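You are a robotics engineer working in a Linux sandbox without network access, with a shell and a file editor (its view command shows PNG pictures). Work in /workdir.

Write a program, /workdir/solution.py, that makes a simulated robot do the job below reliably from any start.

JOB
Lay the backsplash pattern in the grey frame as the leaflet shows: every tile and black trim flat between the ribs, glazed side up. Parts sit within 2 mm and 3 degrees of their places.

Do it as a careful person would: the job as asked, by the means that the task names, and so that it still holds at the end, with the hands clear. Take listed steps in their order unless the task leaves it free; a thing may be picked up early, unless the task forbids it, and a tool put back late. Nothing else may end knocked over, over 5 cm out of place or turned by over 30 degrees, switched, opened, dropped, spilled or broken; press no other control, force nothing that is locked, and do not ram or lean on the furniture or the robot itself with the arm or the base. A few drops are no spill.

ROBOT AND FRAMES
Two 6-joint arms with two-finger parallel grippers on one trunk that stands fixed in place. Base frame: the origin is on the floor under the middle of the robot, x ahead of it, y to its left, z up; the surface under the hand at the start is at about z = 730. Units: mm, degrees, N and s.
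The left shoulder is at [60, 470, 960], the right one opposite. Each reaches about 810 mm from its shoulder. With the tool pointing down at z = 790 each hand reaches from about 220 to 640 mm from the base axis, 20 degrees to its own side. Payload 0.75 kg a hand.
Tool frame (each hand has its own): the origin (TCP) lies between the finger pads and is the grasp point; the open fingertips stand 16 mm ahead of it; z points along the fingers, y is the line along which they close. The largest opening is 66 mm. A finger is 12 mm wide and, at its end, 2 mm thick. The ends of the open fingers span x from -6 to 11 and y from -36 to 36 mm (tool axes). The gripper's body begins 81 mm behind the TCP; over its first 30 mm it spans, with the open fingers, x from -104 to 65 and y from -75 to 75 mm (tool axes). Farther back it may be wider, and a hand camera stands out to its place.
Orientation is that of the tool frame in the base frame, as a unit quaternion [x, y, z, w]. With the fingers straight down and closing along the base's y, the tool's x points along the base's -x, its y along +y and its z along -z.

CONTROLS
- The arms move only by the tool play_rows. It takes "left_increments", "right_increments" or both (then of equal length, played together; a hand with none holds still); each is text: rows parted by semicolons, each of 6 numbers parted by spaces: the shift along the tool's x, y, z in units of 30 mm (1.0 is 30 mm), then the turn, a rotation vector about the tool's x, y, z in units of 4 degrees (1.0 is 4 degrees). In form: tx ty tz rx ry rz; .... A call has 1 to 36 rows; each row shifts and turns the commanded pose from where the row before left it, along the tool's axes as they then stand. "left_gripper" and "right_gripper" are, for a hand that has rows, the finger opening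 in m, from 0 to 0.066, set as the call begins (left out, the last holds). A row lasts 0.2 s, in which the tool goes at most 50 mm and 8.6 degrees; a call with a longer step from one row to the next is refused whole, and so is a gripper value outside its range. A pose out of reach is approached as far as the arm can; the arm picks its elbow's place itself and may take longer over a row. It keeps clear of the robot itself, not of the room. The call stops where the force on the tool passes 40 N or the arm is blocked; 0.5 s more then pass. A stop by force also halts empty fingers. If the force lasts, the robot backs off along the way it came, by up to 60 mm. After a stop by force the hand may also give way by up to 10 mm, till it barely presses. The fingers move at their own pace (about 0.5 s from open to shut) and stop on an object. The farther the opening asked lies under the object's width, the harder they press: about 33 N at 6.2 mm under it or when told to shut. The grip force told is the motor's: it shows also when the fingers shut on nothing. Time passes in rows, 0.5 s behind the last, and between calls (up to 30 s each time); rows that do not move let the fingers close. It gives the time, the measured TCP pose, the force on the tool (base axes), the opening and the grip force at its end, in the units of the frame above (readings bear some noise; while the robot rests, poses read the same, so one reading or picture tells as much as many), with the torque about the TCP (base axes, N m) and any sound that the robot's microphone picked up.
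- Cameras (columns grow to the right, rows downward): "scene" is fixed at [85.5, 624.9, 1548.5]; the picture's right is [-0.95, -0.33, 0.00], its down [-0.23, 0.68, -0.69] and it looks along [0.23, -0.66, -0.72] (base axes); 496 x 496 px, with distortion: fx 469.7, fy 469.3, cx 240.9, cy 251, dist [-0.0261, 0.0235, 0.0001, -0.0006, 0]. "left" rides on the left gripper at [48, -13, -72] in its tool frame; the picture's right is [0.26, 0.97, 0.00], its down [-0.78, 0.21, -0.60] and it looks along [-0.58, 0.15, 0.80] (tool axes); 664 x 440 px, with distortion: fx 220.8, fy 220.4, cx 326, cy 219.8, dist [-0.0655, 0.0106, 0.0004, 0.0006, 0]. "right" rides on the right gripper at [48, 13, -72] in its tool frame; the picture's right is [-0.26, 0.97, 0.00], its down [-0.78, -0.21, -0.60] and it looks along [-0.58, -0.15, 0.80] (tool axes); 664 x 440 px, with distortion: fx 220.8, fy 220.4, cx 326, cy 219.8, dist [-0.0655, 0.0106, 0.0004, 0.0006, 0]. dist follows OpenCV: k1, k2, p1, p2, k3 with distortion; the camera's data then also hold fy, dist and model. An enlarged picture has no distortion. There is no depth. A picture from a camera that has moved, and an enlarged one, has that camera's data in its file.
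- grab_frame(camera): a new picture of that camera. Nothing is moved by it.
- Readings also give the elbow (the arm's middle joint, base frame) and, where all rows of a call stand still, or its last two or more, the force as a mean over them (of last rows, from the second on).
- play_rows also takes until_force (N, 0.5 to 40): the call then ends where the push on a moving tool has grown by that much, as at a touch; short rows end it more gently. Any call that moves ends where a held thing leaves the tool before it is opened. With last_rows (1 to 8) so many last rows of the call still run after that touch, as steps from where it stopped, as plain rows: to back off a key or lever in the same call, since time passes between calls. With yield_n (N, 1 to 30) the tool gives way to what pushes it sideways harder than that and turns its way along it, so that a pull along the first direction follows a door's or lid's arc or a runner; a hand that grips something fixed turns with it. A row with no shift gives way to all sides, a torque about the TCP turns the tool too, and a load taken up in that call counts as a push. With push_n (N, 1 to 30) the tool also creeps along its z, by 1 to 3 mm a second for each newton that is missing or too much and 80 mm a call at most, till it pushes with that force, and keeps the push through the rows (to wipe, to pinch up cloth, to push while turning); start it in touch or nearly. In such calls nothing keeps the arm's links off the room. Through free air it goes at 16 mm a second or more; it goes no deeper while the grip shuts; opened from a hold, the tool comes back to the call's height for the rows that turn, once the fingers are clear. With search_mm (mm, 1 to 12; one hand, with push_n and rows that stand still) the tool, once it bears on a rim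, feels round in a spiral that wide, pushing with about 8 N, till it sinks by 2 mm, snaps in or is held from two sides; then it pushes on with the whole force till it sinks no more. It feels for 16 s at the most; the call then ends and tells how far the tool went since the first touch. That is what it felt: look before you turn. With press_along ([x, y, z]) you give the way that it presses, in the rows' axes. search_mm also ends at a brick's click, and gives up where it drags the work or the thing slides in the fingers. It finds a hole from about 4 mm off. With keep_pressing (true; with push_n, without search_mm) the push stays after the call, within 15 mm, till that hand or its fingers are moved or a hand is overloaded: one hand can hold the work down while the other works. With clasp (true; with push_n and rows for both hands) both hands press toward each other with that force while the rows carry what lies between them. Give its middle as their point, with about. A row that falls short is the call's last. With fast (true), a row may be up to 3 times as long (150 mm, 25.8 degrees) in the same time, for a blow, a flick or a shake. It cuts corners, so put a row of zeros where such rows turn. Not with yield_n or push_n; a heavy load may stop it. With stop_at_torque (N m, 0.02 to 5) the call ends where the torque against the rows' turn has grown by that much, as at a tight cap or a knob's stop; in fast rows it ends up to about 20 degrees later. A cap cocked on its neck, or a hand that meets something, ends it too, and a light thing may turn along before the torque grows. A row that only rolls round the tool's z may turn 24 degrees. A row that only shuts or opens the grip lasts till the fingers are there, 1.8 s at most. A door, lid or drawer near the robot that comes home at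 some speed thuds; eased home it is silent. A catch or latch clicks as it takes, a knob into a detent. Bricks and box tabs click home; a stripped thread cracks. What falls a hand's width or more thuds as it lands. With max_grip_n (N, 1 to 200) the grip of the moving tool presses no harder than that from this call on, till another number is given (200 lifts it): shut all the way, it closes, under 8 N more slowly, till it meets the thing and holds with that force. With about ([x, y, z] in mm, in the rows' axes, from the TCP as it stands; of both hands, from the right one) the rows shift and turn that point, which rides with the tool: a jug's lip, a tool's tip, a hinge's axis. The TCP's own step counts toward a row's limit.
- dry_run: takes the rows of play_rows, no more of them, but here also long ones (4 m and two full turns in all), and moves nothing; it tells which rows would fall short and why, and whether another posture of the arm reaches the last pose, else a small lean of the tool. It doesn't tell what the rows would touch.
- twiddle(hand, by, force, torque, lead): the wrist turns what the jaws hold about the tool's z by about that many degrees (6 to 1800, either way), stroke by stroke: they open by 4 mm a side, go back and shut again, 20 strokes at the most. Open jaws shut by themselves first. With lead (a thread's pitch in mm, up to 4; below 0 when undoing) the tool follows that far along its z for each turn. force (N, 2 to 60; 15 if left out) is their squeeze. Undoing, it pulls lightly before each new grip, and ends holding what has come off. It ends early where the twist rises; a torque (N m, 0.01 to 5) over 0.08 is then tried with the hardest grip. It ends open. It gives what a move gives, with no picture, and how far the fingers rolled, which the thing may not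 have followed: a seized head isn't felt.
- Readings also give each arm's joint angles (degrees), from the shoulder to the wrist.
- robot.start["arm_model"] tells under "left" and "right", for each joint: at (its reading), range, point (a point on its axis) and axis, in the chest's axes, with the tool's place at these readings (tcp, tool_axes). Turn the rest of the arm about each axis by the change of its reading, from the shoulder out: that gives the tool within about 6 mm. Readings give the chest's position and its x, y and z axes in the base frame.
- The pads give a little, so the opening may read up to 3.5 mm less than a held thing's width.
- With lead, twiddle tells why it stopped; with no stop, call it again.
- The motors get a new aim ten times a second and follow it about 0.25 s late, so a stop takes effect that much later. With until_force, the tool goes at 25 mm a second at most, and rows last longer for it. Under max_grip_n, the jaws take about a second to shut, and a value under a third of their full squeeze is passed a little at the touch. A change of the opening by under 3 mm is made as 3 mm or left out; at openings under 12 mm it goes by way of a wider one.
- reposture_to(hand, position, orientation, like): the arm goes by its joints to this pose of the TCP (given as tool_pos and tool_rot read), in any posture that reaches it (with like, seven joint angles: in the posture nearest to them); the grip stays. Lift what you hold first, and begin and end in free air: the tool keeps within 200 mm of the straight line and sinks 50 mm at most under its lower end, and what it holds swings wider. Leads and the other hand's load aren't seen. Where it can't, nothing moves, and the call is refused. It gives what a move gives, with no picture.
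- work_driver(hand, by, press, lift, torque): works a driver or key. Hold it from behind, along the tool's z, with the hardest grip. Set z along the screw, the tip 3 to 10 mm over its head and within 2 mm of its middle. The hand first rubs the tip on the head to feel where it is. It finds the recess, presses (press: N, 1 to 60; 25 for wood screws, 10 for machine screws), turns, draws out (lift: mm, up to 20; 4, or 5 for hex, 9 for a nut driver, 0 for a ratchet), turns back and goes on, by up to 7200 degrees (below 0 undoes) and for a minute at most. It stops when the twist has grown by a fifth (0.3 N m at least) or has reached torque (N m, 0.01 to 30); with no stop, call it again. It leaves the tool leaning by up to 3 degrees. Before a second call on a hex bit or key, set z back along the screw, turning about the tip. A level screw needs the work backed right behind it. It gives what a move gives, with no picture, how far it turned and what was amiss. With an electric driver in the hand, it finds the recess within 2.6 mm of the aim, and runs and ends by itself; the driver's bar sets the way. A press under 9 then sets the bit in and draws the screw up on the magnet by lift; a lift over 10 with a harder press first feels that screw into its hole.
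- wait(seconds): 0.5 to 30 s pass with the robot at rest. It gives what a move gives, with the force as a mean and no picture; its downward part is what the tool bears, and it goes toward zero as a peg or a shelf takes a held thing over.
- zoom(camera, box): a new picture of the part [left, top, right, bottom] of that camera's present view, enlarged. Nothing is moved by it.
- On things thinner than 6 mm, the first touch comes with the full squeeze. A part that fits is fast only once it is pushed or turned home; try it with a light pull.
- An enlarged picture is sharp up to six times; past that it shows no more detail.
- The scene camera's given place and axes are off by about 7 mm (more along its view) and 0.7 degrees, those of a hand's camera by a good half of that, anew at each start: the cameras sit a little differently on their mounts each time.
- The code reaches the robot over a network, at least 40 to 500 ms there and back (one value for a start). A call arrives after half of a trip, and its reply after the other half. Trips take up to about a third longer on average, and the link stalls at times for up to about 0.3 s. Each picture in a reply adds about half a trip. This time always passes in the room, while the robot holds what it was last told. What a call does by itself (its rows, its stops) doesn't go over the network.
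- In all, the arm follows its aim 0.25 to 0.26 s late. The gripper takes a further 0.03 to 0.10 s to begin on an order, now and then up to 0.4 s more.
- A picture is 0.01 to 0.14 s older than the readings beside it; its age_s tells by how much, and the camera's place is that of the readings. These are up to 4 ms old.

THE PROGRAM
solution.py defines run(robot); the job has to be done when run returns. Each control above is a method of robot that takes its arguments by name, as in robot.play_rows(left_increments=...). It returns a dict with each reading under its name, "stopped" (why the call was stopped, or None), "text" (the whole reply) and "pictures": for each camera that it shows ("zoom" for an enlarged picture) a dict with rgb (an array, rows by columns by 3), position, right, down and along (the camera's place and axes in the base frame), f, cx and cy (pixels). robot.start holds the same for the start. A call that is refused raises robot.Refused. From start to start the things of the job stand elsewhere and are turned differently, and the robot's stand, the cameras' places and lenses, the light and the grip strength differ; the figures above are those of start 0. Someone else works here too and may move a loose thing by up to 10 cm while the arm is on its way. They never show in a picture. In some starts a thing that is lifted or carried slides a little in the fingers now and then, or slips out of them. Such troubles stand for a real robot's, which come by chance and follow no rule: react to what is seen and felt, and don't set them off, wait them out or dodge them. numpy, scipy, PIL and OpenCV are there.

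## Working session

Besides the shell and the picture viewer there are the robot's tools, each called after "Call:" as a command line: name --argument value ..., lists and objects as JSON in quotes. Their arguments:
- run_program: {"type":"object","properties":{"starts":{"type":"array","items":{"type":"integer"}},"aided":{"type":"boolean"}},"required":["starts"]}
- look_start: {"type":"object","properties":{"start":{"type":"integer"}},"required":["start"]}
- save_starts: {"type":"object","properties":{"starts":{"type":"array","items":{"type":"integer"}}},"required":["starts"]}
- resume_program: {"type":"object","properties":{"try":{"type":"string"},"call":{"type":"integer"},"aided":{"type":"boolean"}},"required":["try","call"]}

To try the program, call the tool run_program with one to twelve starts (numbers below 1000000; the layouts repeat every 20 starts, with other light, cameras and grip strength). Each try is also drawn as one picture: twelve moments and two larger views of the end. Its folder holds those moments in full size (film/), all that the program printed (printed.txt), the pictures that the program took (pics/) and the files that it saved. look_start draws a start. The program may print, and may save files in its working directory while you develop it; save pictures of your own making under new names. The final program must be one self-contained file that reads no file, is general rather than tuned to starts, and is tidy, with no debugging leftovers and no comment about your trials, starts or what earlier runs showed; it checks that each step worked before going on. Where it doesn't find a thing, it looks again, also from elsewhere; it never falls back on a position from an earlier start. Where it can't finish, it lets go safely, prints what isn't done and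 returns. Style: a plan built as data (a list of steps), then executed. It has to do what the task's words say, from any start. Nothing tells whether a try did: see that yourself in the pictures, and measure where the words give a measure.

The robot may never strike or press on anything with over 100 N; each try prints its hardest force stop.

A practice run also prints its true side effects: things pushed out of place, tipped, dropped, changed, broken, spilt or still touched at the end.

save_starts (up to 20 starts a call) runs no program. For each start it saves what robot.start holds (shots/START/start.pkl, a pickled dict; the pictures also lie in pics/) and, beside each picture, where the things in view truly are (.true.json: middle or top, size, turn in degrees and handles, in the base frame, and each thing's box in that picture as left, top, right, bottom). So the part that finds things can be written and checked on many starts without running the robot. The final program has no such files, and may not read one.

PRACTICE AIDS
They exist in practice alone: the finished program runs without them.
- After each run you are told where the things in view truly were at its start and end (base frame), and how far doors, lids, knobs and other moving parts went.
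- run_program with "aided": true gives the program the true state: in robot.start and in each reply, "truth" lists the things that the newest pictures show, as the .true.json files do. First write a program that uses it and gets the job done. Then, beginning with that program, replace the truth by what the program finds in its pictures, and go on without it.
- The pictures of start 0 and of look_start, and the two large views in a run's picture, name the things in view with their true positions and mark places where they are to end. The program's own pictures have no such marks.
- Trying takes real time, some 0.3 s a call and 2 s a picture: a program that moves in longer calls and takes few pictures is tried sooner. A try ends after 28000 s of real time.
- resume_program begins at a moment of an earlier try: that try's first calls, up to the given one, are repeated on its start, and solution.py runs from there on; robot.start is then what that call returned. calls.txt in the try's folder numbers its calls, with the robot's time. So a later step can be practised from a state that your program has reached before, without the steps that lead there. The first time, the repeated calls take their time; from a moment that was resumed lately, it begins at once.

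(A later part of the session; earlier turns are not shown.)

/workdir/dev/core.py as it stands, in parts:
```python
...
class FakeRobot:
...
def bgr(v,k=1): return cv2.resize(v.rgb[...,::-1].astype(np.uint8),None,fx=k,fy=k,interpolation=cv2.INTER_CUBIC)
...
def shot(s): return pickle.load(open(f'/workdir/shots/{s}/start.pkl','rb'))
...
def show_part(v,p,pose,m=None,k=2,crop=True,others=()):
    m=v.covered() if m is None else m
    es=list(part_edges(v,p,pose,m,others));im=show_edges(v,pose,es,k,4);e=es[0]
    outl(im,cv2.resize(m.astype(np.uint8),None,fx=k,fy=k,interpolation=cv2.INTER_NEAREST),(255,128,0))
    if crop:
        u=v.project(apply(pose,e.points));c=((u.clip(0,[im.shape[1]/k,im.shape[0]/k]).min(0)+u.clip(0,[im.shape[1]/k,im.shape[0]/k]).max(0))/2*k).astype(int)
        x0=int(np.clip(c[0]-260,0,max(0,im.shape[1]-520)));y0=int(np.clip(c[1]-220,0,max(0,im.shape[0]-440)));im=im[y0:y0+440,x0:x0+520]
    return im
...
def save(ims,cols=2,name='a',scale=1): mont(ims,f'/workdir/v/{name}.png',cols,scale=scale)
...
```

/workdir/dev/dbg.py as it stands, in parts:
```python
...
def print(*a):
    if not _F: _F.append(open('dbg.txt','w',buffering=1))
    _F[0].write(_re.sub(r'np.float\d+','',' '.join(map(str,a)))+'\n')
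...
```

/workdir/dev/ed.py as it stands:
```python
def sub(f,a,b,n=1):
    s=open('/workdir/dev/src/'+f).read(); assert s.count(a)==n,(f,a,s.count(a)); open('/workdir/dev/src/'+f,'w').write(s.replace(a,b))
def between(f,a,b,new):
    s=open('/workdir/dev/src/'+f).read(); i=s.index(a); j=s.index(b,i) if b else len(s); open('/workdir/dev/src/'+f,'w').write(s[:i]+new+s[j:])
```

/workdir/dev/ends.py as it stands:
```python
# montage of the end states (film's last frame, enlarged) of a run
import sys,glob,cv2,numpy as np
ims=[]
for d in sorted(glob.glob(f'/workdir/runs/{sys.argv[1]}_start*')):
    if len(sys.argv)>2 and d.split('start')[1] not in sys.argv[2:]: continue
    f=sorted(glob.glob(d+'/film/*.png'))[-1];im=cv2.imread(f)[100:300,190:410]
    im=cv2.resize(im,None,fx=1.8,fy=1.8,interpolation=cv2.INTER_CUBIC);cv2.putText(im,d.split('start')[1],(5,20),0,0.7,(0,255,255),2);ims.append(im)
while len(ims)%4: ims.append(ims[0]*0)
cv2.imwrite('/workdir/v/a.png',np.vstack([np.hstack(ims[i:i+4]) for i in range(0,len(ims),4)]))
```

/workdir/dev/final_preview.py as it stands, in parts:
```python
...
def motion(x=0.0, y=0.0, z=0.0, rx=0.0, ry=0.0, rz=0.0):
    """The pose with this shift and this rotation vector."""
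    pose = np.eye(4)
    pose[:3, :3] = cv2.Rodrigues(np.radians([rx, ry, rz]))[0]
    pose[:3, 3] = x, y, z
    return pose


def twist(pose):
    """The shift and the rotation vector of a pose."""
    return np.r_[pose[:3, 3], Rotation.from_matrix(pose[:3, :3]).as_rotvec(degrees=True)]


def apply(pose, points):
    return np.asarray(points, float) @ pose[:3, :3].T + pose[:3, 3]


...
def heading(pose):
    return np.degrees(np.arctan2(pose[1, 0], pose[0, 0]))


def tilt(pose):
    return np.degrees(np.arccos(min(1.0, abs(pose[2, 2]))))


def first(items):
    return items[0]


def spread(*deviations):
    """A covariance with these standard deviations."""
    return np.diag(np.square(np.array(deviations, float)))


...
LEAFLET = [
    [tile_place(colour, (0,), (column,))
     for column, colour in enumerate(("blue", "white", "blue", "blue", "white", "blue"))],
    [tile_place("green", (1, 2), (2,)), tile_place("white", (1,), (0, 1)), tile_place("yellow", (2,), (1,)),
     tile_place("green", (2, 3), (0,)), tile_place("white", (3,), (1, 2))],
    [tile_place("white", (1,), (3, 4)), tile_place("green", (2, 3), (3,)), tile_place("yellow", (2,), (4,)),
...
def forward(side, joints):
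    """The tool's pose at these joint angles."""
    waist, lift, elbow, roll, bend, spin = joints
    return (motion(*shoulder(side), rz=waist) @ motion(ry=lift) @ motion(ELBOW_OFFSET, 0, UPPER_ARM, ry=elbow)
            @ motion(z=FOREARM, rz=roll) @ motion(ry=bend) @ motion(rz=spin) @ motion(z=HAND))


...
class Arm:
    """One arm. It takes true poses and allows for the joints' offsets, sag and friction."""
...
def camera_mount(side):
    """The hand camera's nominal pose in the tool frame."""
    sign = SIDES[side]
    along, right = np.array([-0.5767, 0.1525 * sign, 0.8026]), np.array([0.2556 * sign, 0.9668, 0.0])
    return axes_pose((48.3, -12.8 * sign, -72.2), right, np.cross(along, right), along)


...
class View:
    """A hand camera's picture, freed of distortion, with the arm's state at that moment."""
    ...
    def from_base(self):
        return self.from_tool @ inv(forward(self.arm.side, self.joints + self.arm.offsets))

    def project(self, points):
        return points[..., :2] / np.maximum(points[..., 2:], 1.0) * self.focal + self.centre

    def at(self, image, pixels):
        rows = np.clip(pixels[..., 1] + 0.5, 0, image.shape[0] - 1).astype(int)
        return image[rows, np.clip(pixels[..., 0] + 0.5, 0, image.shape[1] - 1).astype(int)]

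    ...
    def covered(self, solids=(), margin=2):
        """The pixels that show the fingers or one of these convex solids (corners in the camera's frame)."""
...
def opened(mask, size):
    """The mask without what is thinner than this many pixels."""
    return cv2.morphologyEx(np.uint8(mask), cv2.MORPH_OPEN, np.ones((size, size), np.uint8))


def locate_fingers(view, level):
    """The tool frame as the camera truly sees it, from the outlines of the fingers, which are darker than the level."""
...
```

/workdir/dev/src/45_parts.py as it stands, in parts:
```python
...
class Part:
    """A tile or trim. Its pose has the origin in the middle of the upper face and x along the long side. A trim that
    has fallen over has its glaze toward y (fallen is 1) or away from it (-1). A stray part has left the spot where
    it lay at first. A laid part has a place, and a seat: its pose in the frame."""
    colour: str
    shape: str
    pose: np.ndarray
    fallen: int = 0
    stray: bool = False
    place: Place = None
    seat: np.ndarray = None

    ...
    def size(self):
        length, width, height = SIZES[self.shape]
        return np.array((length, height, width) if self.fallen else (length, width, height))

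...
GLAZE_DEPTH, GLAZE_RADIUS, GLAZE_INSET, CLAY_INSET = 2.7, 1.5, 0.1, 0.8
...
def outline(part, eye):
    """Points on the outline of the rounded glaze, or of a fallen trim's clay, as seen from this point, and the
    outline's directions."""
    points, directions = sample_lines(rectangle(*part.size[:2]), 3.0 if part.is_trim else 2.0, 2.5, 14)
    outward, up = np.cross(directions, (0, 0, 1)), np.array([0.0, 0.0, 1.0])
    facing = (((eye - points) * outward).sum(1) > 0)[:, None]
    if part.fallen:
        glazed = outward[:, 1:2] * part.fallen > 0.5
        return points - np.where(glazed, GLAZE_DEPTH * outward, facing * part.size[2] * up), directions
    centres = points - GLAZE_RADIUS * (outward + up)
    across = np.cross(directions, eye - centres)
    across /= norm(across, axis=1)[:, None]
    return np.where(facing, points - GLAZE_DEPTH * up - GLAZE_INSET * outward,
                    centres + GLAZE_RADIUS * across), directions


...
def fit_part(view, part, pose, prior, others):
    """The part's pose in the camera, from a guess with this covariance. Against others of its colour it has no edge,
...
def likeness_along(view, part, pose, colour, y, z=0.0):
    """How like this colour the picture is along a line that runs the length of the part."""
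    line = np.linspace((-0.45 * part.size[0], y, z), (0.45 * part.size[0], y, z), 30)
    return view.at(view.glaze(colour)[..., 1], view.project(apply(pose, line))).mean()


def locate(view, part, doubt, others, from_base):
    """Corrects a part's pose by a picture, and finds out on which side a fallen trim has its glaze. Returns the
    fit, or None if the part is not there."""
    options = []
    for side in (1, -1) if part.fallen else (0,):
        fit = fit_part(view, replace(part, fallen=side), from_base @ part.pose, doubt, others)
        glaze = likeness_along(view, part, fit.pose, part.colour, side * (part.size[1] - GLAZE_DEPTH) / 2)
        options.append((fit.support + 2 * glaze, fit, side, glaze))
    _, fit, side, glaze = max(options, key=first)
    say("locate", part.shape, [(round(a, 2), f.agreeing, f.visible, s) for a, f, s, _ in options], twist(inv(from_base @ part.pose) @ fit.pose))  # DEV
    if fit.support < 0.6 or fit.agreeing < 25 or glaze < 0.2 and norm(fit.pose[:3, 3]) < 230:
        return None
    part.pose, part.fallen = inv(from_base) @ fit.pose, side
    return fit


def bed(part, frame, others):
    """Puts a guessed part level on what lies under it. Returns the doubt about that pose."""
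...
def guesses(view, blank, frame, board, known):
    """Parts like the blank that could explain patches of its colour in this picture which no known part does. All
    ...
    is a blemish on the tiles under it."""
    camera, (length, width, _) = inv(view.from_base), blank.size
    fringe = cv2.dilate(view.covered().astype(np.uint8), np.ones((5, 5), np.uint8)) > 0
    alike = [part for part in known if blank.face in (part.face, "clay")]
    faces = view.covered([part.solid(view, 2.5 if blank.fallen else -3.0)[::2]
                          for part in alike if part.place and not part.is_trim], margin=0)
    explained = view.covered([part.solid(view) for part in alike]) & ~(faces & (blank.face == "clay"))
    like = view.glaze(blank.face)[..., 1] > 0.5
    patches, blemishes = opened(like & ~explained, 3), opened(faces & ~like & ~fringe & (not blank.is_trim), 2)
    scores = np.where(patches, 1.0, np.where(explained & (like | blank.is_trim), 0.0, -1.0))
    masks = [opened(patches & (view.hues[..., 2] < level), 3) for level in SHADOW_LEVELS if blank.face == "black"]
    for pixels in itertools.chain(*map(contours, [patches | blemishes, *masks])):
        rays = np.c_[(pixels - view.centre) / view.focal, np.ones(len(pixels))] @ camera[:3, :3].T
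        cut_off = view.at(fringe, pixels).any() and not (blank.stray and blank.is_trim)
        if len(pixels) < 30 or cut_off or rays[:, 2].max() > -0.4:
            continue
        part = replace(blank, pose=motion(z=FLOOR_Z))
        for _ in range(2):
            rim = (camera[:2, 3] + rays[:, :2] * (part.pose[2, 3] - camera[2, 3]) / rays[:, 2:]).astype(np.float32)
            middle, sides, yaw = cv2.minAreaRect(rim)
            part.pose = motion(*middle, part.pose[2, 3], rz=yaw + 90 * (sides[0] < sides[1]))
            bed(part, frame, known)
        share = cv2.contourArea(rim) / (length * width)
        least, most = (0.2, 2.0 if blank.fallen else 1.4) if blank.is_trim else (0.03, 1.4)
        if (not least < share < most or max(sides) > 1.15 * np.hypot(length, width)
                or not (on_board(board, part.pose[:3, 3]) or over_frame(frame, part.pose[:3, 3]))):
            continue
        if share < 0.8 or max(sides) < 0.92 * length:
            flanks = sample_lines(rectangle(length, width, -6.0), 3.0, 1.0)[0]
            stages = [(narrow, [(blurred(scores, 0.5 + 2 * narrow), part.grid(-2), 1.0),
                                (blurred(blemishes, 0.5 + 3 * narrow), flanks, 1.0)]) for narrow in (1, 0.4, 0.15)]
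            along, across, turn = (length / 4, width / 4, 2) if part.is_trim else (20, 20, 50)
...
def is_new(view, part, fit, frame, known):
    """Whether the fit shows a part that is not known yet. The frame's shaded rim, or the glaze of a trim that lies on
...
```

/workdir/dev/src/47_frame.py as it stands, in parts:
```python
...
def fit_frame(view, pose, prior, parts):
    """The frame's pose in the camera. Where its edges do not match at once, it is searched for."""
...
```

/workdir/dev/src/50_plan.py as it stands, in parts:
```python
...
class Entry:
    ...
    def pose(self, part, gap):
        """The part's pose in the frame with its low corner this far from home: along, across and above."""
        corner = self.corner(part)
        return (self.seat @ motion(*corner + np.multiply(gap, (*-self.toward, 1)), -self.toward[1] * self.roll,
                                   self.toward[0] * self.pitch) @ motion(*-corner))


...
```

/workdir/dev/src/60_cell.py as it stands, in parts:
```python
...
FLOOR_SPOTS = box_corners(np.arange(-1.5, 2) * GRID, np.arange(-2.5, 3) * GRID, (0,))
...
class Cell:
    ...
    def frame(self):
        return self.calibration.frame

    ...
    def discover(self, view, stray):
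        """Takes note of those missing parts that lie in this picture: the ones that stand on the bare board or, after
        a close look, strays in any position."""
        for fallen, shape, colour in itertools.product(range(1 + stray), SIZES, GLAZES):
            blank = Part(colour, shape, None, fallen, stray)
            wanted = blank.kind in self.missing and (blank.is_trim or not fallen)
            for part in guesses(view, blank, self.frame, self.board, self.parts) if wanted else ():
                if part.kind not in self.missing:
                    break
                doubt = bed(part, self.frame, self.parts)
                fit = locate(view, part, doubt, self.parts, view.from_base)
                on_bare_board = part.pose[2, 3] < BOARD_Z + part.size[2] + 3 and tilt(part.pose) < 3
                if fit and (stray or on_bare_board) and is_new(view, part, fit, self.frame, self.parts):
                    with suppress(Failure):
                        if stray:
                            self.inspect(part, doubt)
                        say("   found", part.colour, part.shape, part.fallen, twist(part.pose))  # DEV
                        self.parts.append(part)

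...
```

```bash
cd /workdir/dev; python3 ends.py 043; cat grey.py e40.py; head -c 1500 ../runs/043_start1022/calls.txt; ls ../runs/043_start1022/pics | wc -l
```

```text
from core import *
d=sys.argv[1];F=motion(*eval(sys.argv[2]),754);G={}
for h in SIDES:
    f=sorted(glob.glob(f'/workdir/runs/{d}/pics/*_{h}.png'))[2];p=json.load(open(f[:-4]+'.json'));p['rgb']=cv2.imread(f)[...,::-1].copy()
    v=View(Arm(FakeRobot(shot(0)),h),p);u=v.project(apply(v.from_base@F,FLOOR_SPOTS));G[h]=np.median(v.at(v.rgb,u[~v.at(v.covered(),u)]),0).round().tolist()
print(f'GREY={G};FRAME={sys.argv[2]}')
def main(robot):
    import pickle
    start=dict(robot.start)
    if 'left_tool_pos' not in start: start=dict(robot.wait(seconds=0.5))
    start['pictures']={h:robot.grab_frame(camera=h)['pictures'][h] for h in SIDES};robot.start=start
    cell=Cell(robot)
    for h,arm in cell.arms.items():
        arm.travel(parking(h));arm.reposture(parking(h));v=cell.look(arm)
        arm.mount_error=twist(camera_mount(h)@max([locate_fingers(v,l) for l in (85,125)],key=lambda f:f.support).pose)
        arm.grey=np.array(GREY[h],float)
    cell.calibration.frame_state[:2]=FRAME;cell.calibration.doubt_all(8);cell.board=cell.frame
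    for pl in PLACES[:LAID]: cell.parts.append(Part(pl.colour,pl.shape,cell.frame@pl.pose,0,True,pl,pl.pose))
    for v in CALIBRATION_VIEWS: print(cell.calibrate_by(*v))
    cell.survey()
    for place in PLACES[LAID:LAID+COUNT]: fill(cell,place)
    for arm in cell.arms.values(): arm.travel(parking(arm.side))
1 2.0 s reposture_to
2 2.5 s grab_frame
3 5.4 s reposture_to
4 5.9 s grab_frame
5 13.3 s play_rows
6 13.8 s grab_frame
7 18.5 s play_rows
8 19.0 s grab_frame
9 24.3 s play_rows
10 24.8 s grab_frame
11 29.3 s play_rows
12 34.0 s play_rows
13 34.5 s grab_frame
14 39.9 s play_rows
15 40.3 s grab_frame
16 45.1 s play_rows
17 45.5 s grab_frame
18 50.9 s play_rows
19 54.8 s play_rows
20 55.3 s grab_frame
21 66.6 s play_rows
22 67.2 s grab_frame
23 71.0 s play_rows
24 71.5 s grab_frame
25 75.2 s play_rows
26 75.7 s grab_frame
27 80.7 s play_rows
28 81.1 s grab_frame
29 86.8 s play_rows
30 90.1 s play_rows
31 90.6 s grab_frame
32 95.0 s play_rows
33 95.4 s grab_frame
34 100.0 s play_rows
35 100.5 s grab_frame
36 102.3 s play_rows
37 102.7 s grab_frame
38 104.7 s play_rows
39 106.6 s play_rows
40 107.8 s play_rows
41 108.2 s grab_frame
42 114.2 s play_rows
43 114.6 s grab_frame
44 116.5 s play_rows
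45 118.1 s play_rows
46 119.4 s play_rows
47 120.7 s play_rows
48 122.0 s play_rows
49 123.5 s play_rows
50 124.0 s grab_frame
51 126.2 s play_rows
52 126.7 s grab_frame
53 128.7 s play_rows
54 130.3 s play_rows
55 130.9 s grab_frame
56 136.9 s play_rows
57 137.5 s grab_frame
58 139.2 s play_rows
59 139.6 s grab_frame
60 141.4 s play_rows
61 143.3 s play_rows
62 144.4 s play_rows
63 144.9 s grab_frame
64 148.7 s play_rows
65 149.1 s grab_frame
66 151.1 s play_rows
67 152.5 s play_rows
68 153.0 s grab_frame
69 154.8 s play_rows
70 155.3 s grab_frame
71 157.2 s play_rows
72 158.8 s play_rows
888
```

View /workdir/v/a.png

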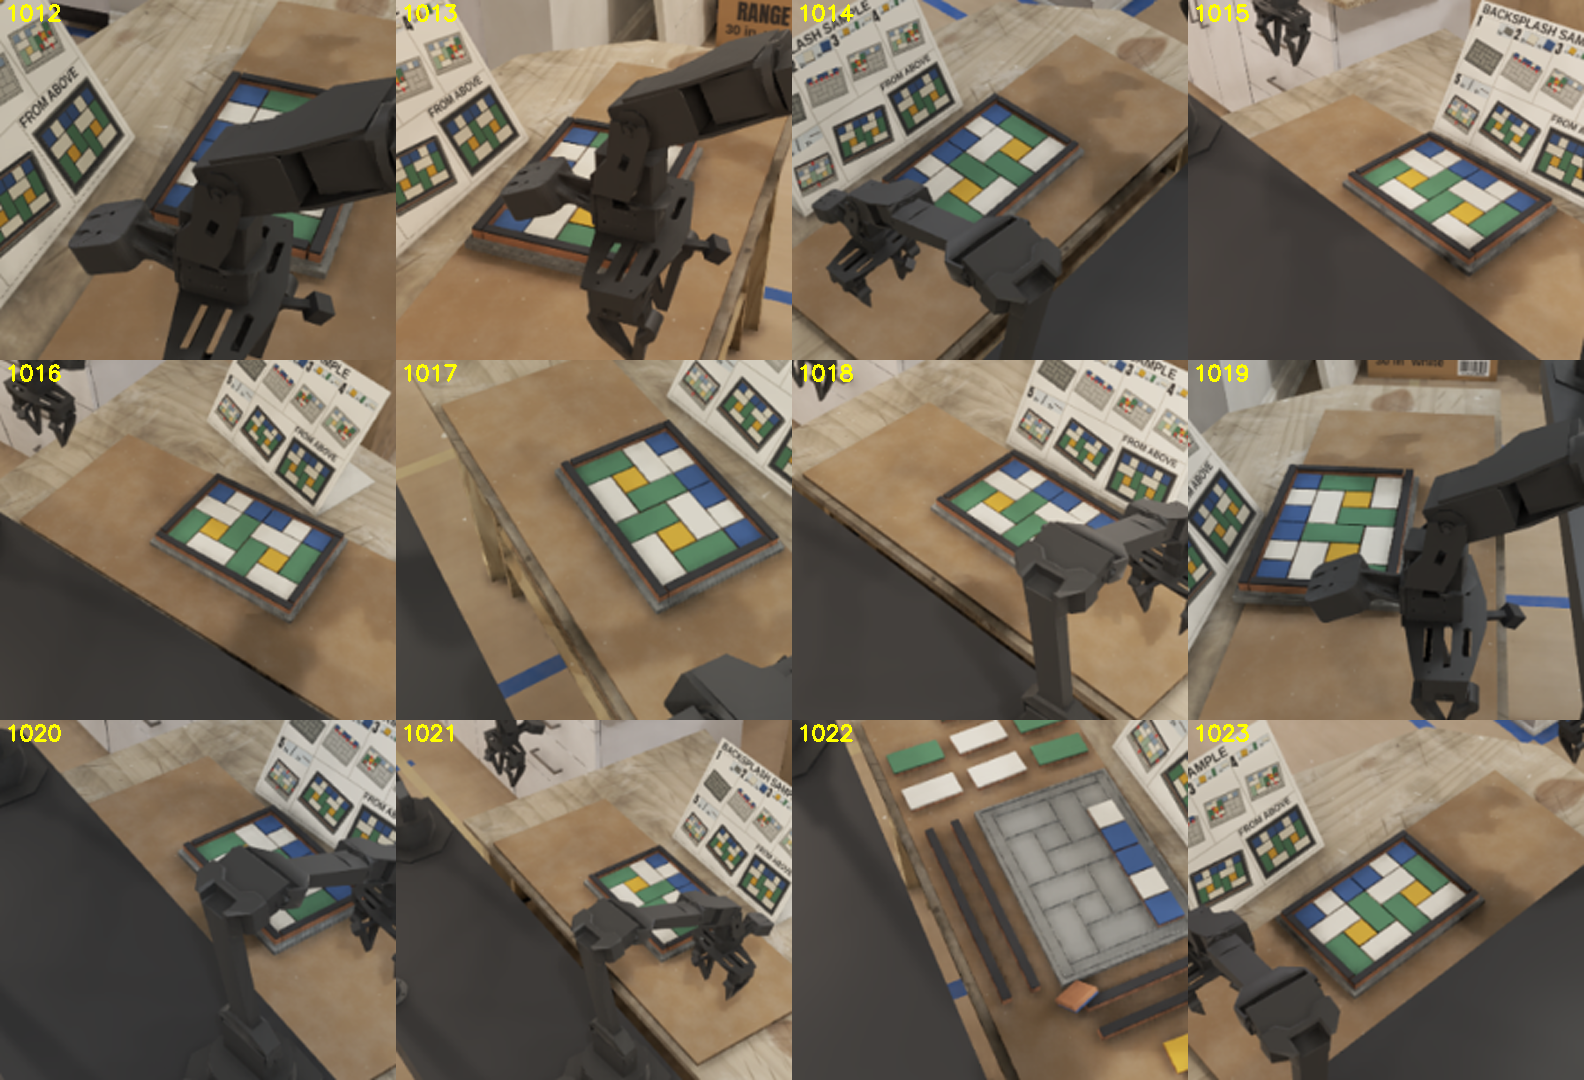

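View /workdir/runs/043_start1022/film.png

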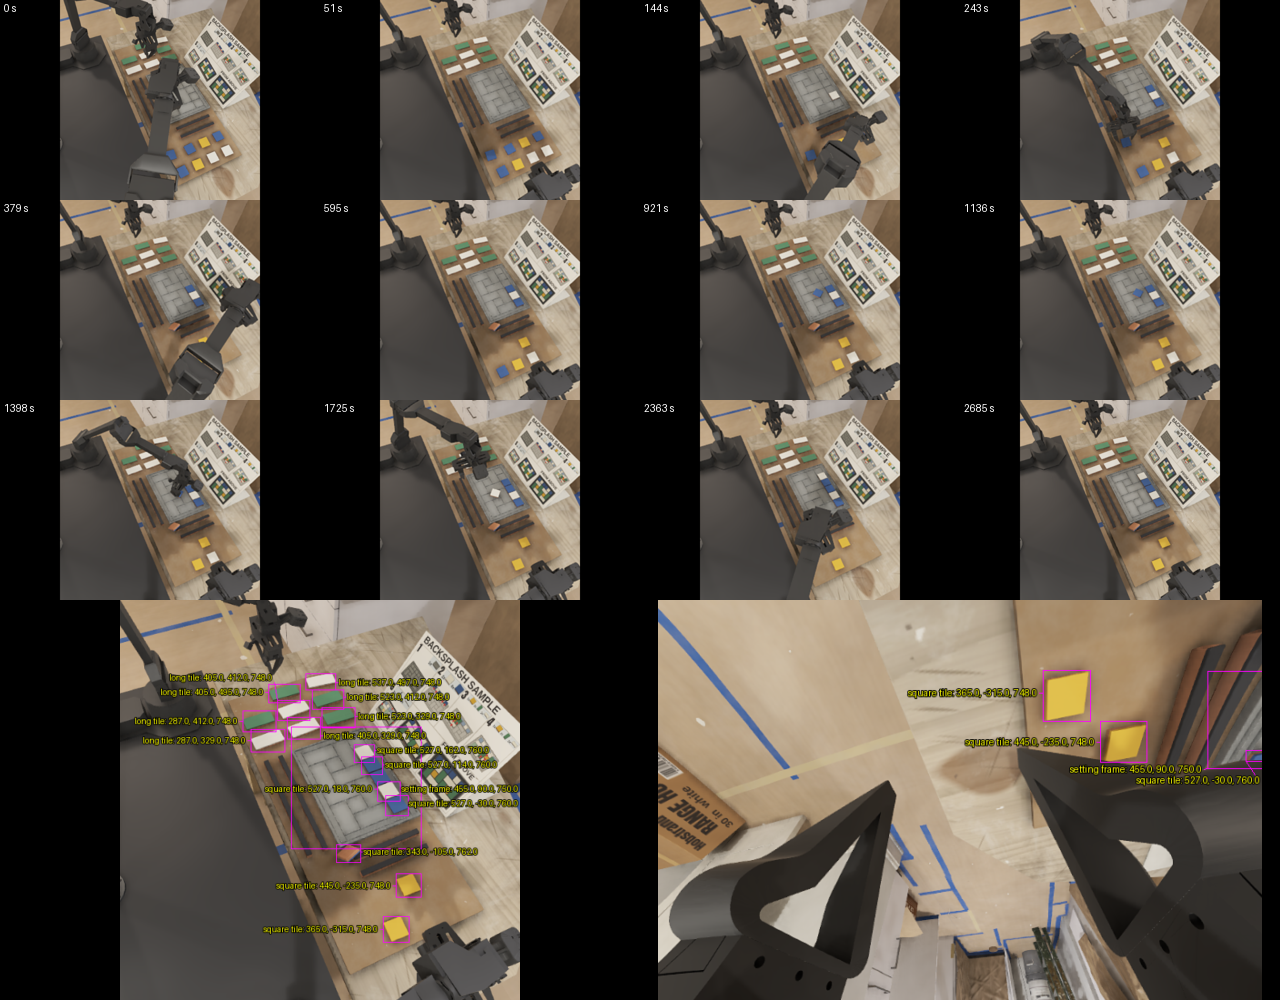

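```bash
cd /workdir/dev; d=../runs/043_start1022; awk '$2>235 && $2<300' $d/calls.txt | tr '\n' ';'; echo; ls $d/pics/*.png | sed -n '40,75p' | xargs -n1 basename | tr '\n' ' '; cat mont.py
```

```text
111 237.8 s play_rows;112 243.3 s play_rows;113 243.9 s grab_frame;114 245.7 s play_rows;115 246.1 s grab_frame;116 248.1 s play_rows;117 249.6 s play_rows;118 251.0 s play_rows;119 252.2 s play_rows;120 253.4 s play_rows;121 255.2 s play_rows;122 256.5 s play_rows;123 256.9 s grab_frame;124 260.6 s play_rows;125 262.1 s play_rows;126 263.7 s play_rows;127 264.9 s play_rows;128 266.2 s reposture_to;129 271.4 s play_rows;130 271.9 s grab_frame;131 276.7 s play_rows;132 281.1 s play_rows;133 281.7 s grab_frame;134 285.0 s play_rows;135 285.5 s grab_frame;136 288.9 s play_rows;137 289.5 s grab_frame;138 292.7 s play_rows;139 293.1 s grab_frame;140 296.5 s play_rows;141 296.9 s grab_frame;
1012_right.png 1014_right.png 1017_left.png 1019_left.png 1021_left.png 1023_left.png 1025_left.png 1027_left.png 1029_left.png 1031_left.png 1033_left.png 1035_left.png 1038_right.png 103_right.png 1040_right.png 1042_right.png 1044_right.png 1047_right.png 1049_right.png 1051_right.png 1054_left.png 1056_left.png 1058_left.png 1060_left.png 1062_left.png 1065_right.png 1067_right.png 1069_right.png 106_right.png 1071_right.png 1073_right.png 1075_right.png 1078_left.png 1080_left.png 1082_left.png 1084_left.png import sys,cv2,numpy as np
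def mont(files,out,cols=2,rot=False,scale=1):
    a=[]
    for f in files:
        x=cv2.imread(f) if isinstance(f,str) else f
        if rot and x.shape[1]>x.shape[0]: x=cv2.rotate(x,cv2.ROTATE_180)
        if scale!=1: x=cv2.resize(x,None,fx=scale,fy=scale,interpolation=cv2.INTER_AREA if scale<1 else cv2.INTER_CUBIC)
        a.append(x)
    H=max(x.shape[0] for x in a);W=max(x.shape[1] for x in a)
    a=[cv2.copyMakeBorder(x,0,H-x.shape[0]+2,0,W-x.shape[1]+2,cv2.BORDER_CONSTANT) for x in a]
    while len(a)%cols:a.append(a[0]*0)
    cv2.imwrite(out,np.vstack([np.hstack(a[i:i+cols]) for i in range(0,len(a),cols)]))
if __name__=='__main__':
    mont(sys.argv[3:],sys.argv[1],int(sys.argv[2]))
```

```bash
cd /workdir/dev; d=../runs/043_start1022/pics; python3 mont.py ../v/a.png 2 $d/113_left.png $d/115_left.png $d/123_left.png $d/133_*.png $d/135_*.png $d/137_*.png
```

```text
[ WARN:0@0.012] global loadsave.cpp:275 findDecoder imread_('../runs/043_start1022/pics/113_left.png'): can't open/read file: check file path/integrity
[ WARN:0@0.013] global loadsave.cpp:275 findDecoder imread_('../runs/043_start1022/pics/115_left.png'): can't open/read file: check file path/integrity
[ WARN:0@0.013] global loadsave.cpp:275 findDecoder imread_('../runs/043_start1022/pics/123_left.png'): can't open/read file: check file path/integrity
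[ WARN:0@0.013] global loadsave.cpp:275 findDecoder imread_('../runs/043_start1022/pics/133_*.png'): can't open/read file: check file path/integrity
Traceback (most recent call last):
  File "/workdir/dev/mont.py", line 14, in <module>
    mont(sys.argv[3:],sys.argv[1],int(sys.argv[2]))
    ~~~~^^^^^^^^^^^^^^^^^^^^^^^^^^^^^^^^^^^^^^^^^^^
  File "/workdir/dev/mont.py", line 9, in mont
    H=max(x.shape[0] for x in a);W=max(x.shape[1] for x in a)
  File "/workdir/dev/mont.py", line 9, in <genexpr>
    H=max(x.shape[0] for x in a);W=max(x.shape[1] for x in a)
          ^^^^^^^
AttributeError: 'NoneType' object has no attribute 'shape'
```

View /workdir/v/a.png

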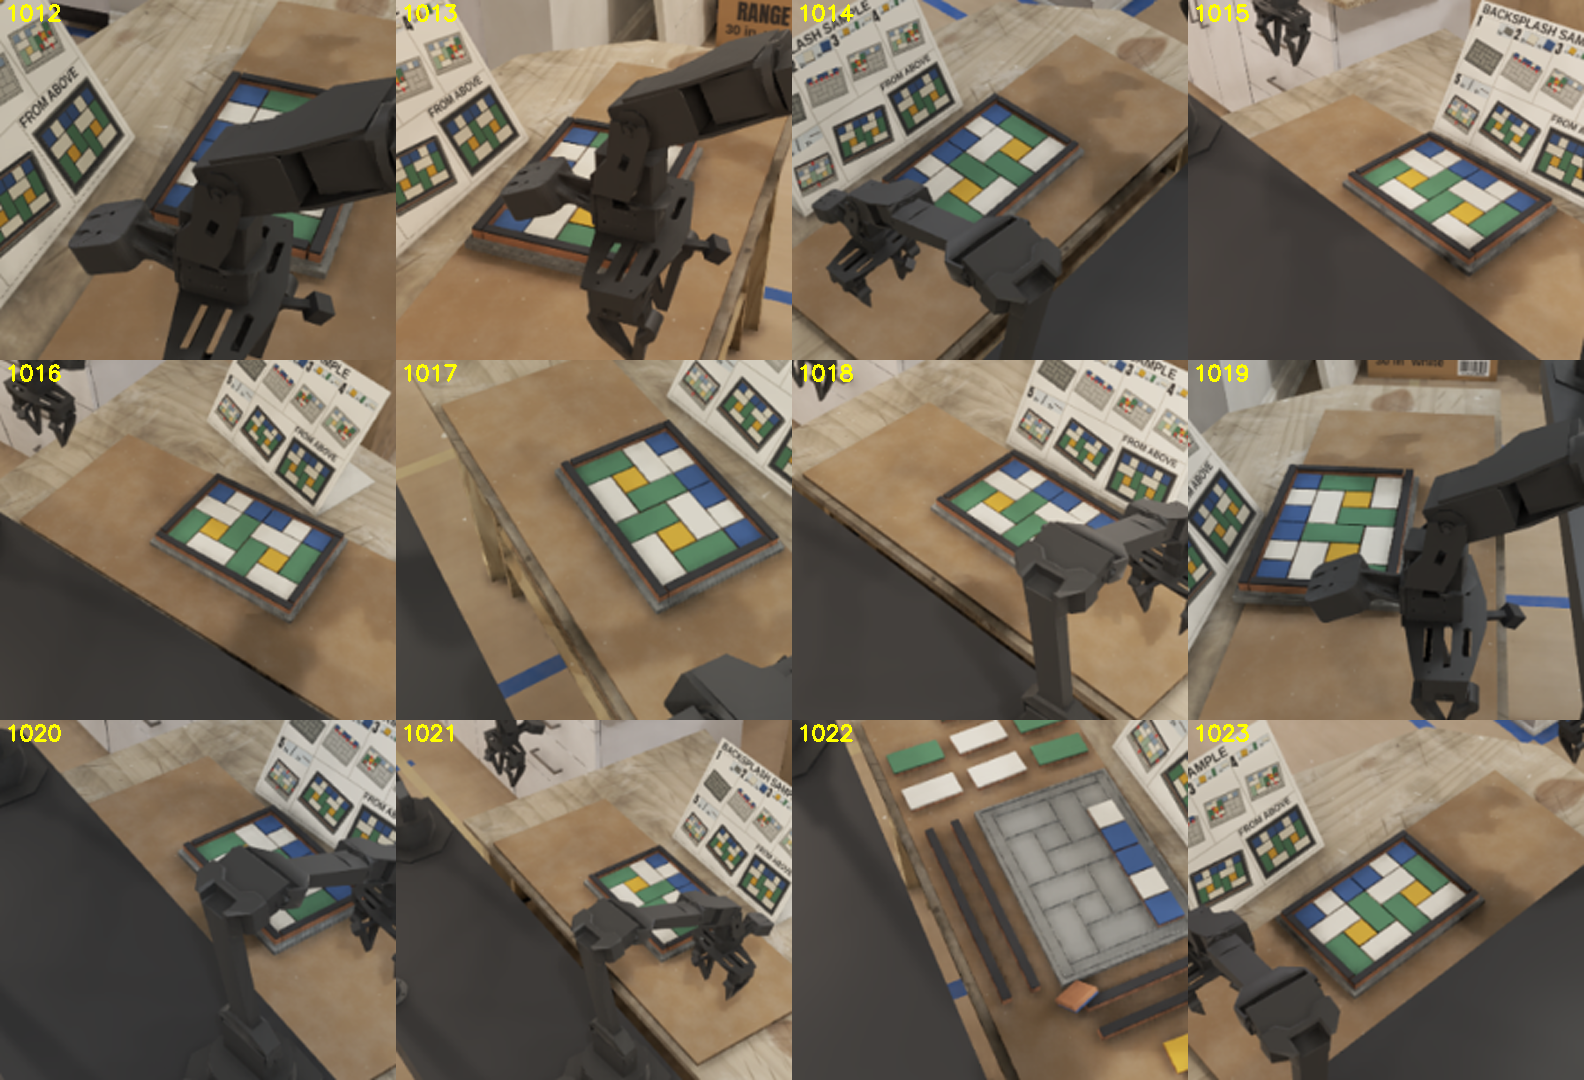

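```bash
cd /workdir/dev; d=../runs/043_start1022/pics; ls $d/*.png | xargs -n1 basename | sort -n | sed -n '42,66p' | tr '\n' ' '; grep -n grab ../runs/043_start1022/calls.txt | sed -n '40,60p' | tr '\n' ';'; f=$(ls $d/*.png | xargs -n1 basename | sort -n | sed -n '50,57p' | sed "s|^|$d/|"); python3 mont.py ../v/a.png 2 $f; echo $f
```

```text
132_right.png 135_right.png 137_right.png 141_left.png 143_left.png 152_left.png 160_left.png 163_right.png 165_right.png 168_right.png 170_right.png 172_right.png 174_right.png 178_left.png 181_right.png 185_left.png 188_right.png 191_right.png 194_left.png 196_left.png 200_right.png 203_left.png 207_right.png 209_right.png 211_right.png 108:108 229.7 s grab_frame;110:110 233.3 s grab_frame;113:113 243.9 s grab_frame;115:115 246.1 s grab_frame;123:123 256.9 s grab_frame;130:130 271.9 s grab_frame;133:133 281.7 s grab_frame;135:135 285.5 s grab_frame;137:137 289.5 s grab_frame;139:139 293.1 s grab_frame;141:141 296.9 s grab_frame;143:143 300.8 s grab_frame;146:146 309.5 s grab_frame;149:149 318.7 s grab_frame;152:152 328.3 s grab_frame;155:155 337.4 s grab_frame;157:157 341.8 s grab_frame;160:160 351.0 s grab_frame;162:162 355.3 s grab_frame;165:165 363.5 s grab_frame;168:168 371.4 s grab_frame;../runs/043_start1022/pics/165_right.png ../runs/043_start1022/pics/168_right.png ../runs/043_start1022/pics/170_right.png ../runs/043_start1022/pics/172_right.png ../runs/043_start1022/pics/174_right.png ../runs/043_start1022/pics/178_left.png ../runs/043_start1022/pics/181_right.png ../runs/043_start1022/pics/185_left.png
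```

View /workdir/v/a.png

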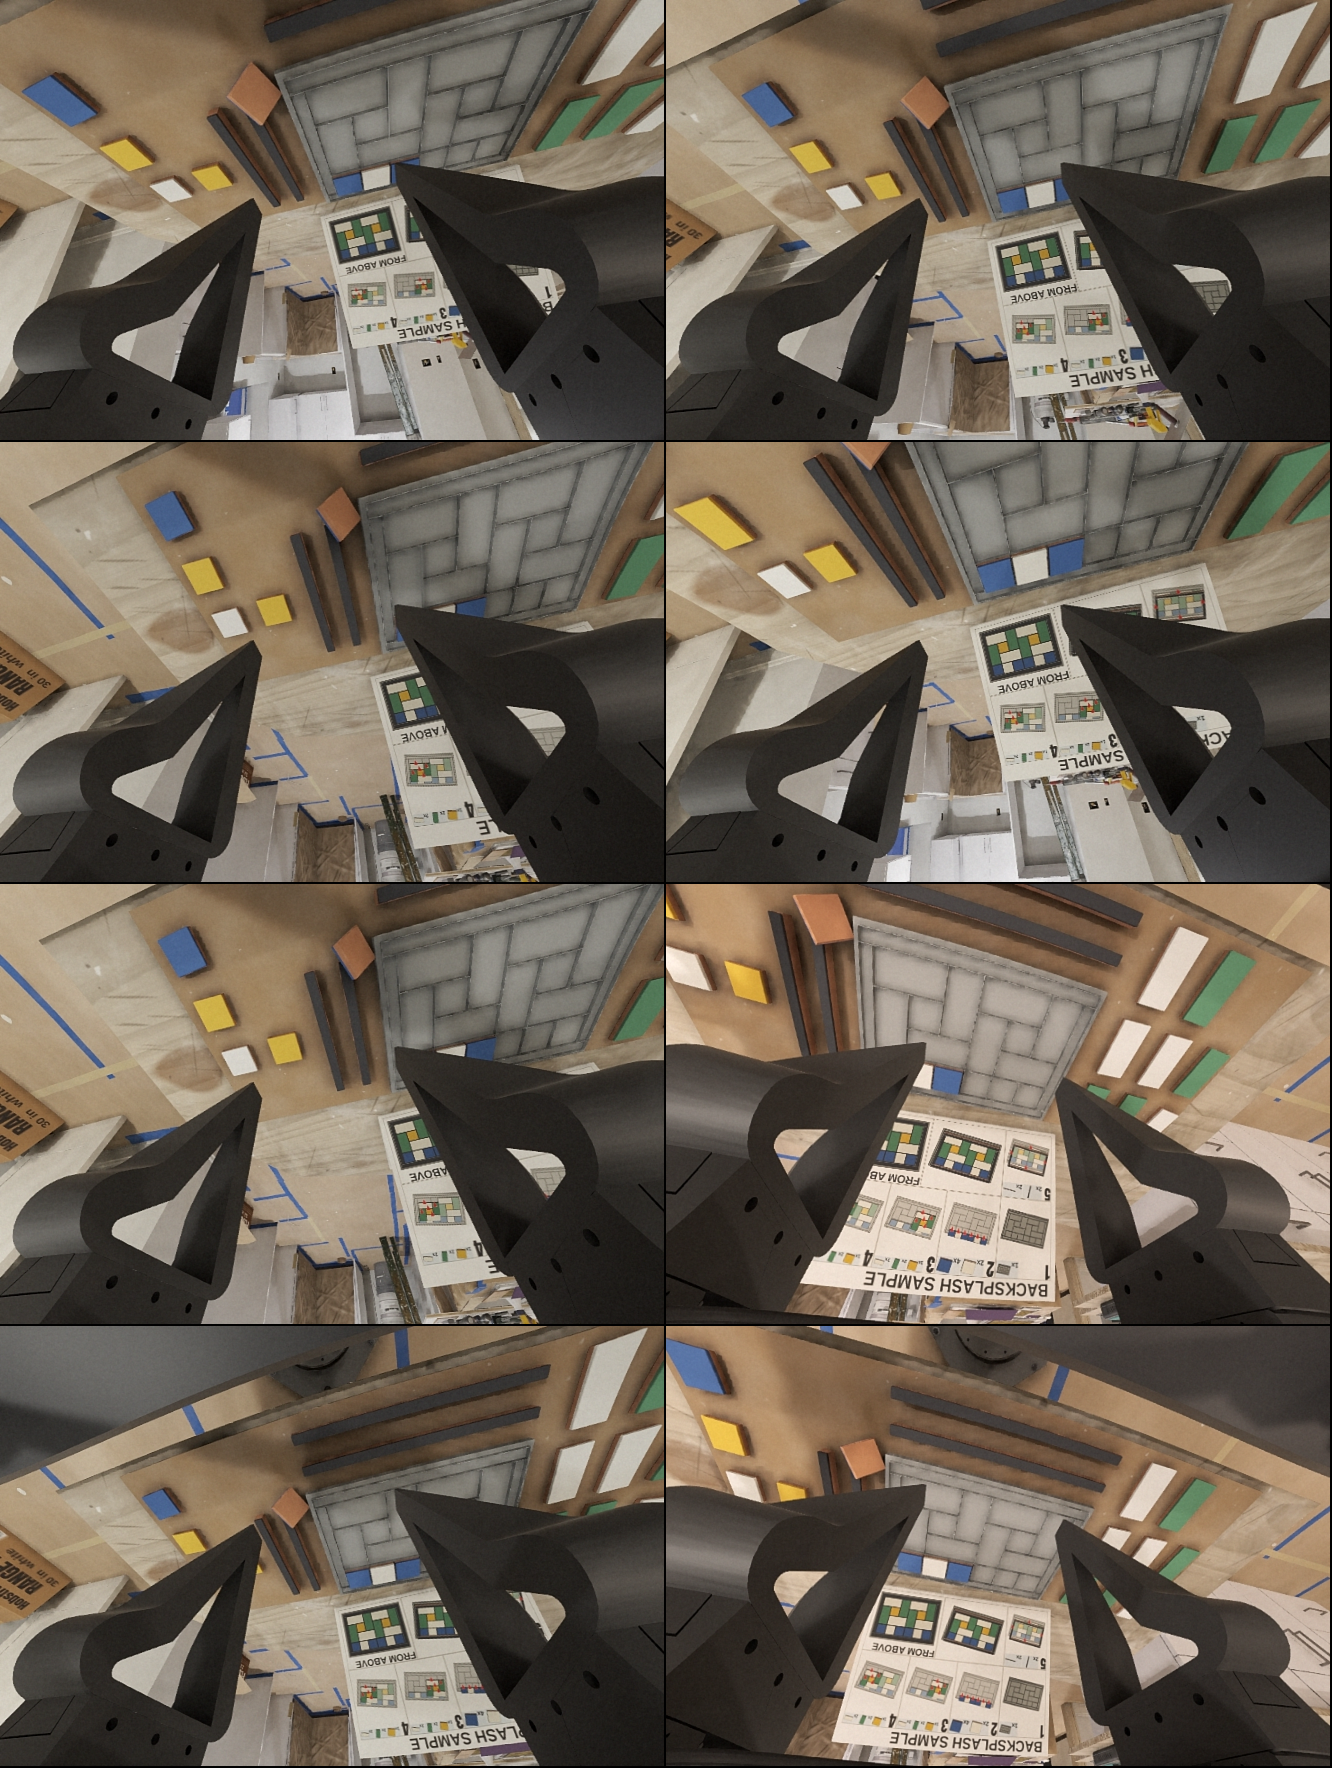

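```bash
cd /workdir/dev; d=../runs/043_start1022/pics; python3 mont.py ../v/a.png 2 $d/137_right.png $d/141_left.png $d/143_left.png $d/152_left.png; for k in 141 143 152; do python3 -c "
import json;p=json.load(open('$d/${k}_left.json'));print([round(x) for x in p['position']],[round(x,2) for x in p['along']])"; done
```

```text
[264, -77, 832] [0.04, -0.93, -0.37]
[273, -72, 812] [0.05, -0.93, -0.36]
[271, -71, 824] [0.05, -0.93, -0.36]
```

View /workdir/v/a.png

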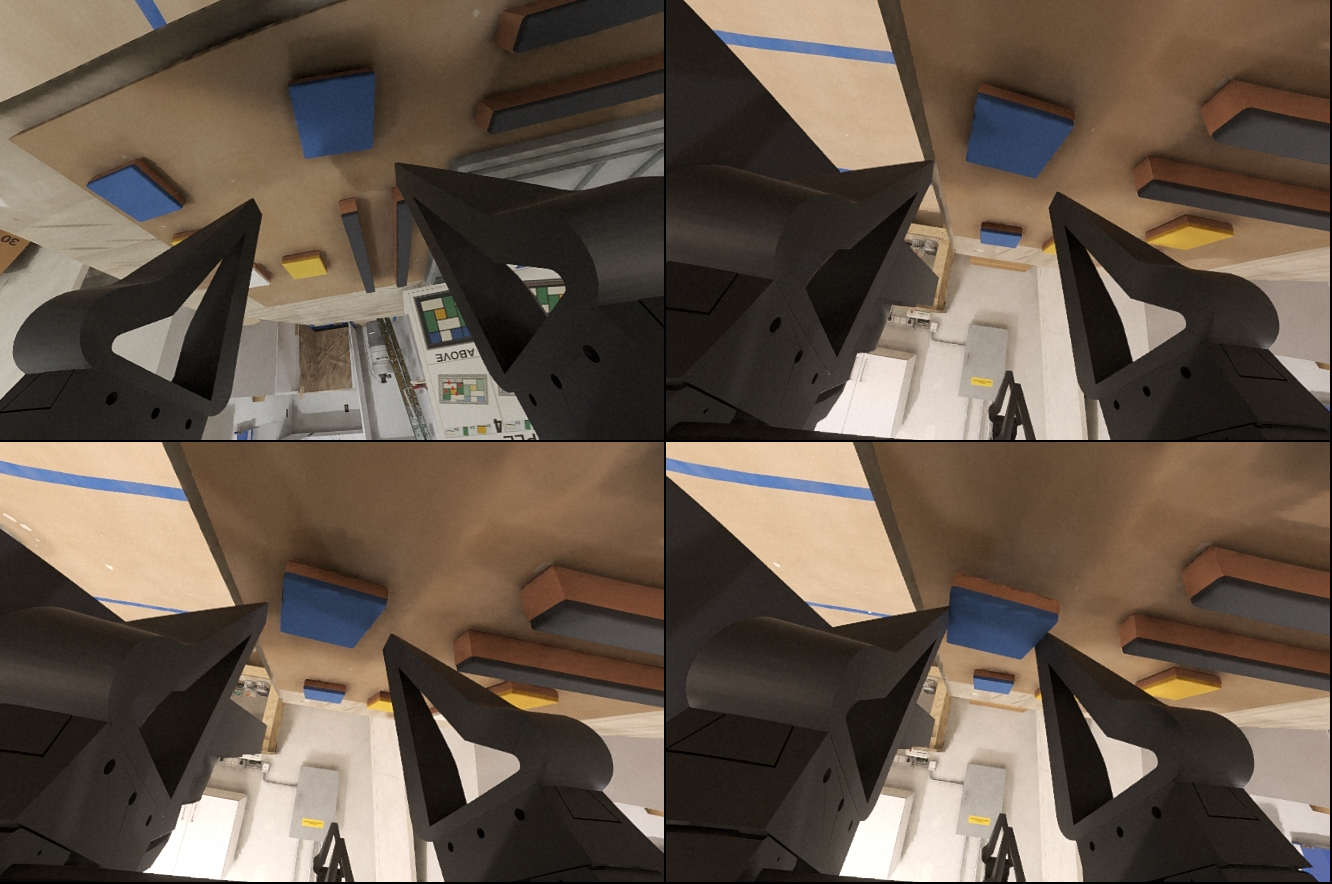

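```bash
cd /workdir/dev; python3 - <<'E'
from ed import *
P='45_parts.py'
sub(P,'''    """A tile or trim. Its pose has the origin in the middle of the upper face and x along the long side. A trim that
    has fallen over has its glaze toward y (fallen is 1) or away from it (-1). A stray part has left the spot where
    it lay at first. A laid part has a place, and a seat: its pose in the frame."""''',
'''    """A tile or trim. Its pose has the origin in the middle of the upper face and x along the long side. A trim that
    has fallen over has its glaze toward y (fallen is 1) or away from it (-1); a fallen tile has it underneath. A stray
    part has left the spot where it lay at first. A laid part has a place, and a seat: its pose in the frame."""''')
sub(P,'if self.fallen else (length, width, height))','if self.fallen and self.is_trim else (length, width, height))')
sub(P,'''    """Points on the outline of the rounded glaze, or of a fallen trim's clay,''','''    """Points on the outline of the rounded glaze, or of a fallen part's clay,''')
sub(P,'''    if part.fallen:
        glazed = outward''','''    if part.fallen and not part.is_trim:
        return points - CLAY_INSET * outward - facing * (part.size[2] - GLAZE_DEPTH) * up, directions
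    if part.fallen:
        glazed = outward''')
sub(P,'''    for side in (1, -1) if part.fallen else (0,):
        fit = fit_part(view, replace(part, fallen=side), from_base @ part.pose, doubt, others)
        glaze = likeness_along(view, part, fit.pose, part.colour, side * (part.size[1] - GLAZE_DEPTH) / 2)
''','''    for side in (1, -1) if part.fallen and part.is_trim else (part.fallen,):
        fit = fit_part(view, replace(part, fallen=side), from_base @ part.pose, doubt, others)
        line = (part.colour, side * (part.size[1] - GLAZE_DEPTH) / 2) if part.is_trim else (part.face, 0.0)
        glaze = likeness_along(view, part, fit.pose, *line)
''')
sub(P,'''    patches, blemishes = opened(like & ~explained, 3), opened(faces & ~like & ~fringe & (not blank.is_trim), 2)
''','''    upright_tile = not (blank.is_trim or blank.fallen)
    patches, blemishes = opened(like & ~explained, 3), opened(faces & ~like & ~fringe & upright_tile, 2)
''')
sub(P,"least, most = (0.2, 2.0 if blank.fallen else 1.4) if blank.is_trim else (0.03, 1.4)","least, most = 0.03 if upright_tile else 0.2, 2.0 if blank.fallen else 1.4")
C='60_cell.py'
sub(C,'''            wanted = blank.kind in self.missing and (blank.is_trim or not fallen)
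            for part in guesses(view, blank, self.frame, self.board, self.parts) if wanted else ():''','''            for part in guesses(view, blank, self.frame, self.board, self.parts) if blank.kind in self.missing else ():''')
E
cat > q111.py <<'E'
# offline: flipped tile in 1022's pictures
from core import *
d='/workdir/runs/043_start1022/pics';F=motion(455,90,754);ims=[]
GREY={}
def view(f):
    h=f.split('_')[1];p=json.load(open(f'{d}/{f}.json'));p['rgb']=cv2.imread(f'{d}/{f}.png')[...,::-1].copy();a=Arm(FakeRobot(shot(0)),h);v=View(a,p)
    a.mount_error=twist(camera_mount(h)@max([locate_fingers(v,l) for l in (85,125)],key=lambda f:f.support).pose);a.grey=np.array([120.,120,120])
    fit=fit_frame(v,v.from_base@F,spread(30,30,20,3,3,3),[]);u=v.project(apply(fit.pose,FLOOR_SPOTS));a.grey=np.median(v.at(v.rgb,u[~v.at(v.covered(),u)]),0);v=View(a,p)
    a.mount_error=twist(camera_mount(h)@fit.pose@inv(F)@forward(h,v.joints));return v,fit
for f in sys.argv[1:]:
    v,ff=view(f);known=[Part('black','short trim',motion(447,y,762)) for y in (-120,-166)]+[Part('black','long trim',motion(x,90,762,rz=90)) for x in (302,256)]
    for p in known: locate(v,p,spread(8,8,.3,.1,.1,2),known,v.from_base)
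    known+=[Part(pl.colour,pl.shape,F@pl.pose,0,True,pl,pl.pose) for pl in LEAFLET[0][3:]]
    im=bgr(v,2)
    for p in guesses(v,Part('blue','square',None,1,True),F,F,known):
        g=twist(p.pose);doubt=bed(p,F,known);fit=locate(v,p,doubt,known,v.from_base)
        print(f,round(ff.support,2),g,fit and (fit.agreeing,fit.visible,is_new(v,p,fit,F,known),apply(p.pose,(0,0,-6)),round(tilt(p.pose)),round(heading(p.pose))))
        if fit and fit.support>.7: ims.append(show_part(v,p,fit.pose,k=4,others=known))
save(ims,3)
E
python3 q111.py 165_right 168_right 170_right 174_right 178_left 181_right 185_left 160_left
```

```text
165_right 0.83 [493.57 311.78 753.86  -0.04  -0.02 173.58] None
165_right 0.83 [ 345.73 -105.29  767.19   -0.02   -0.01   28.67] (83, 84, True, array([ 343.1 , -105.59,  774.94]), 39, 20)
168_right 0.77 [ 342.96 -100.39  767.28    0.16    0.17   21.89] (73, 84, True, array([ 344.08, -101.85,  764.58]), 11, 23)
170_right 0.76 [ 342.98 -101.77  767.32   -0.1    -0.03   32.93] (82, 84, True, array([ 344.07, -104.54,  765.9 ]), 47, 23)
174_right 0.71 [ 346.36 -106.38  767.39   -0.08   -0.03   35.48] (84, 84, True, array([ 344.31, -105.57,  767.48]), 47, 23)
178_left 0.63 [ 342.66 -100.02  767.41    0.09   -0.07 -167.21] (72, 84, True, array([343.46, -98.23, 771.09]), 14, -165)
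181_right 0.85 [340.14 -99.38 767.37   0.16   0.29  32.56] (75, 84, True, array([340.54, -99.06, 768.04]), 14, 32)
185_left 0.75 [340.98 -96.11 765.46  -0.13   0.05  20.63] (77, 84, True, array([341.02, -97.9 , 765.69]), 10, 26)
```

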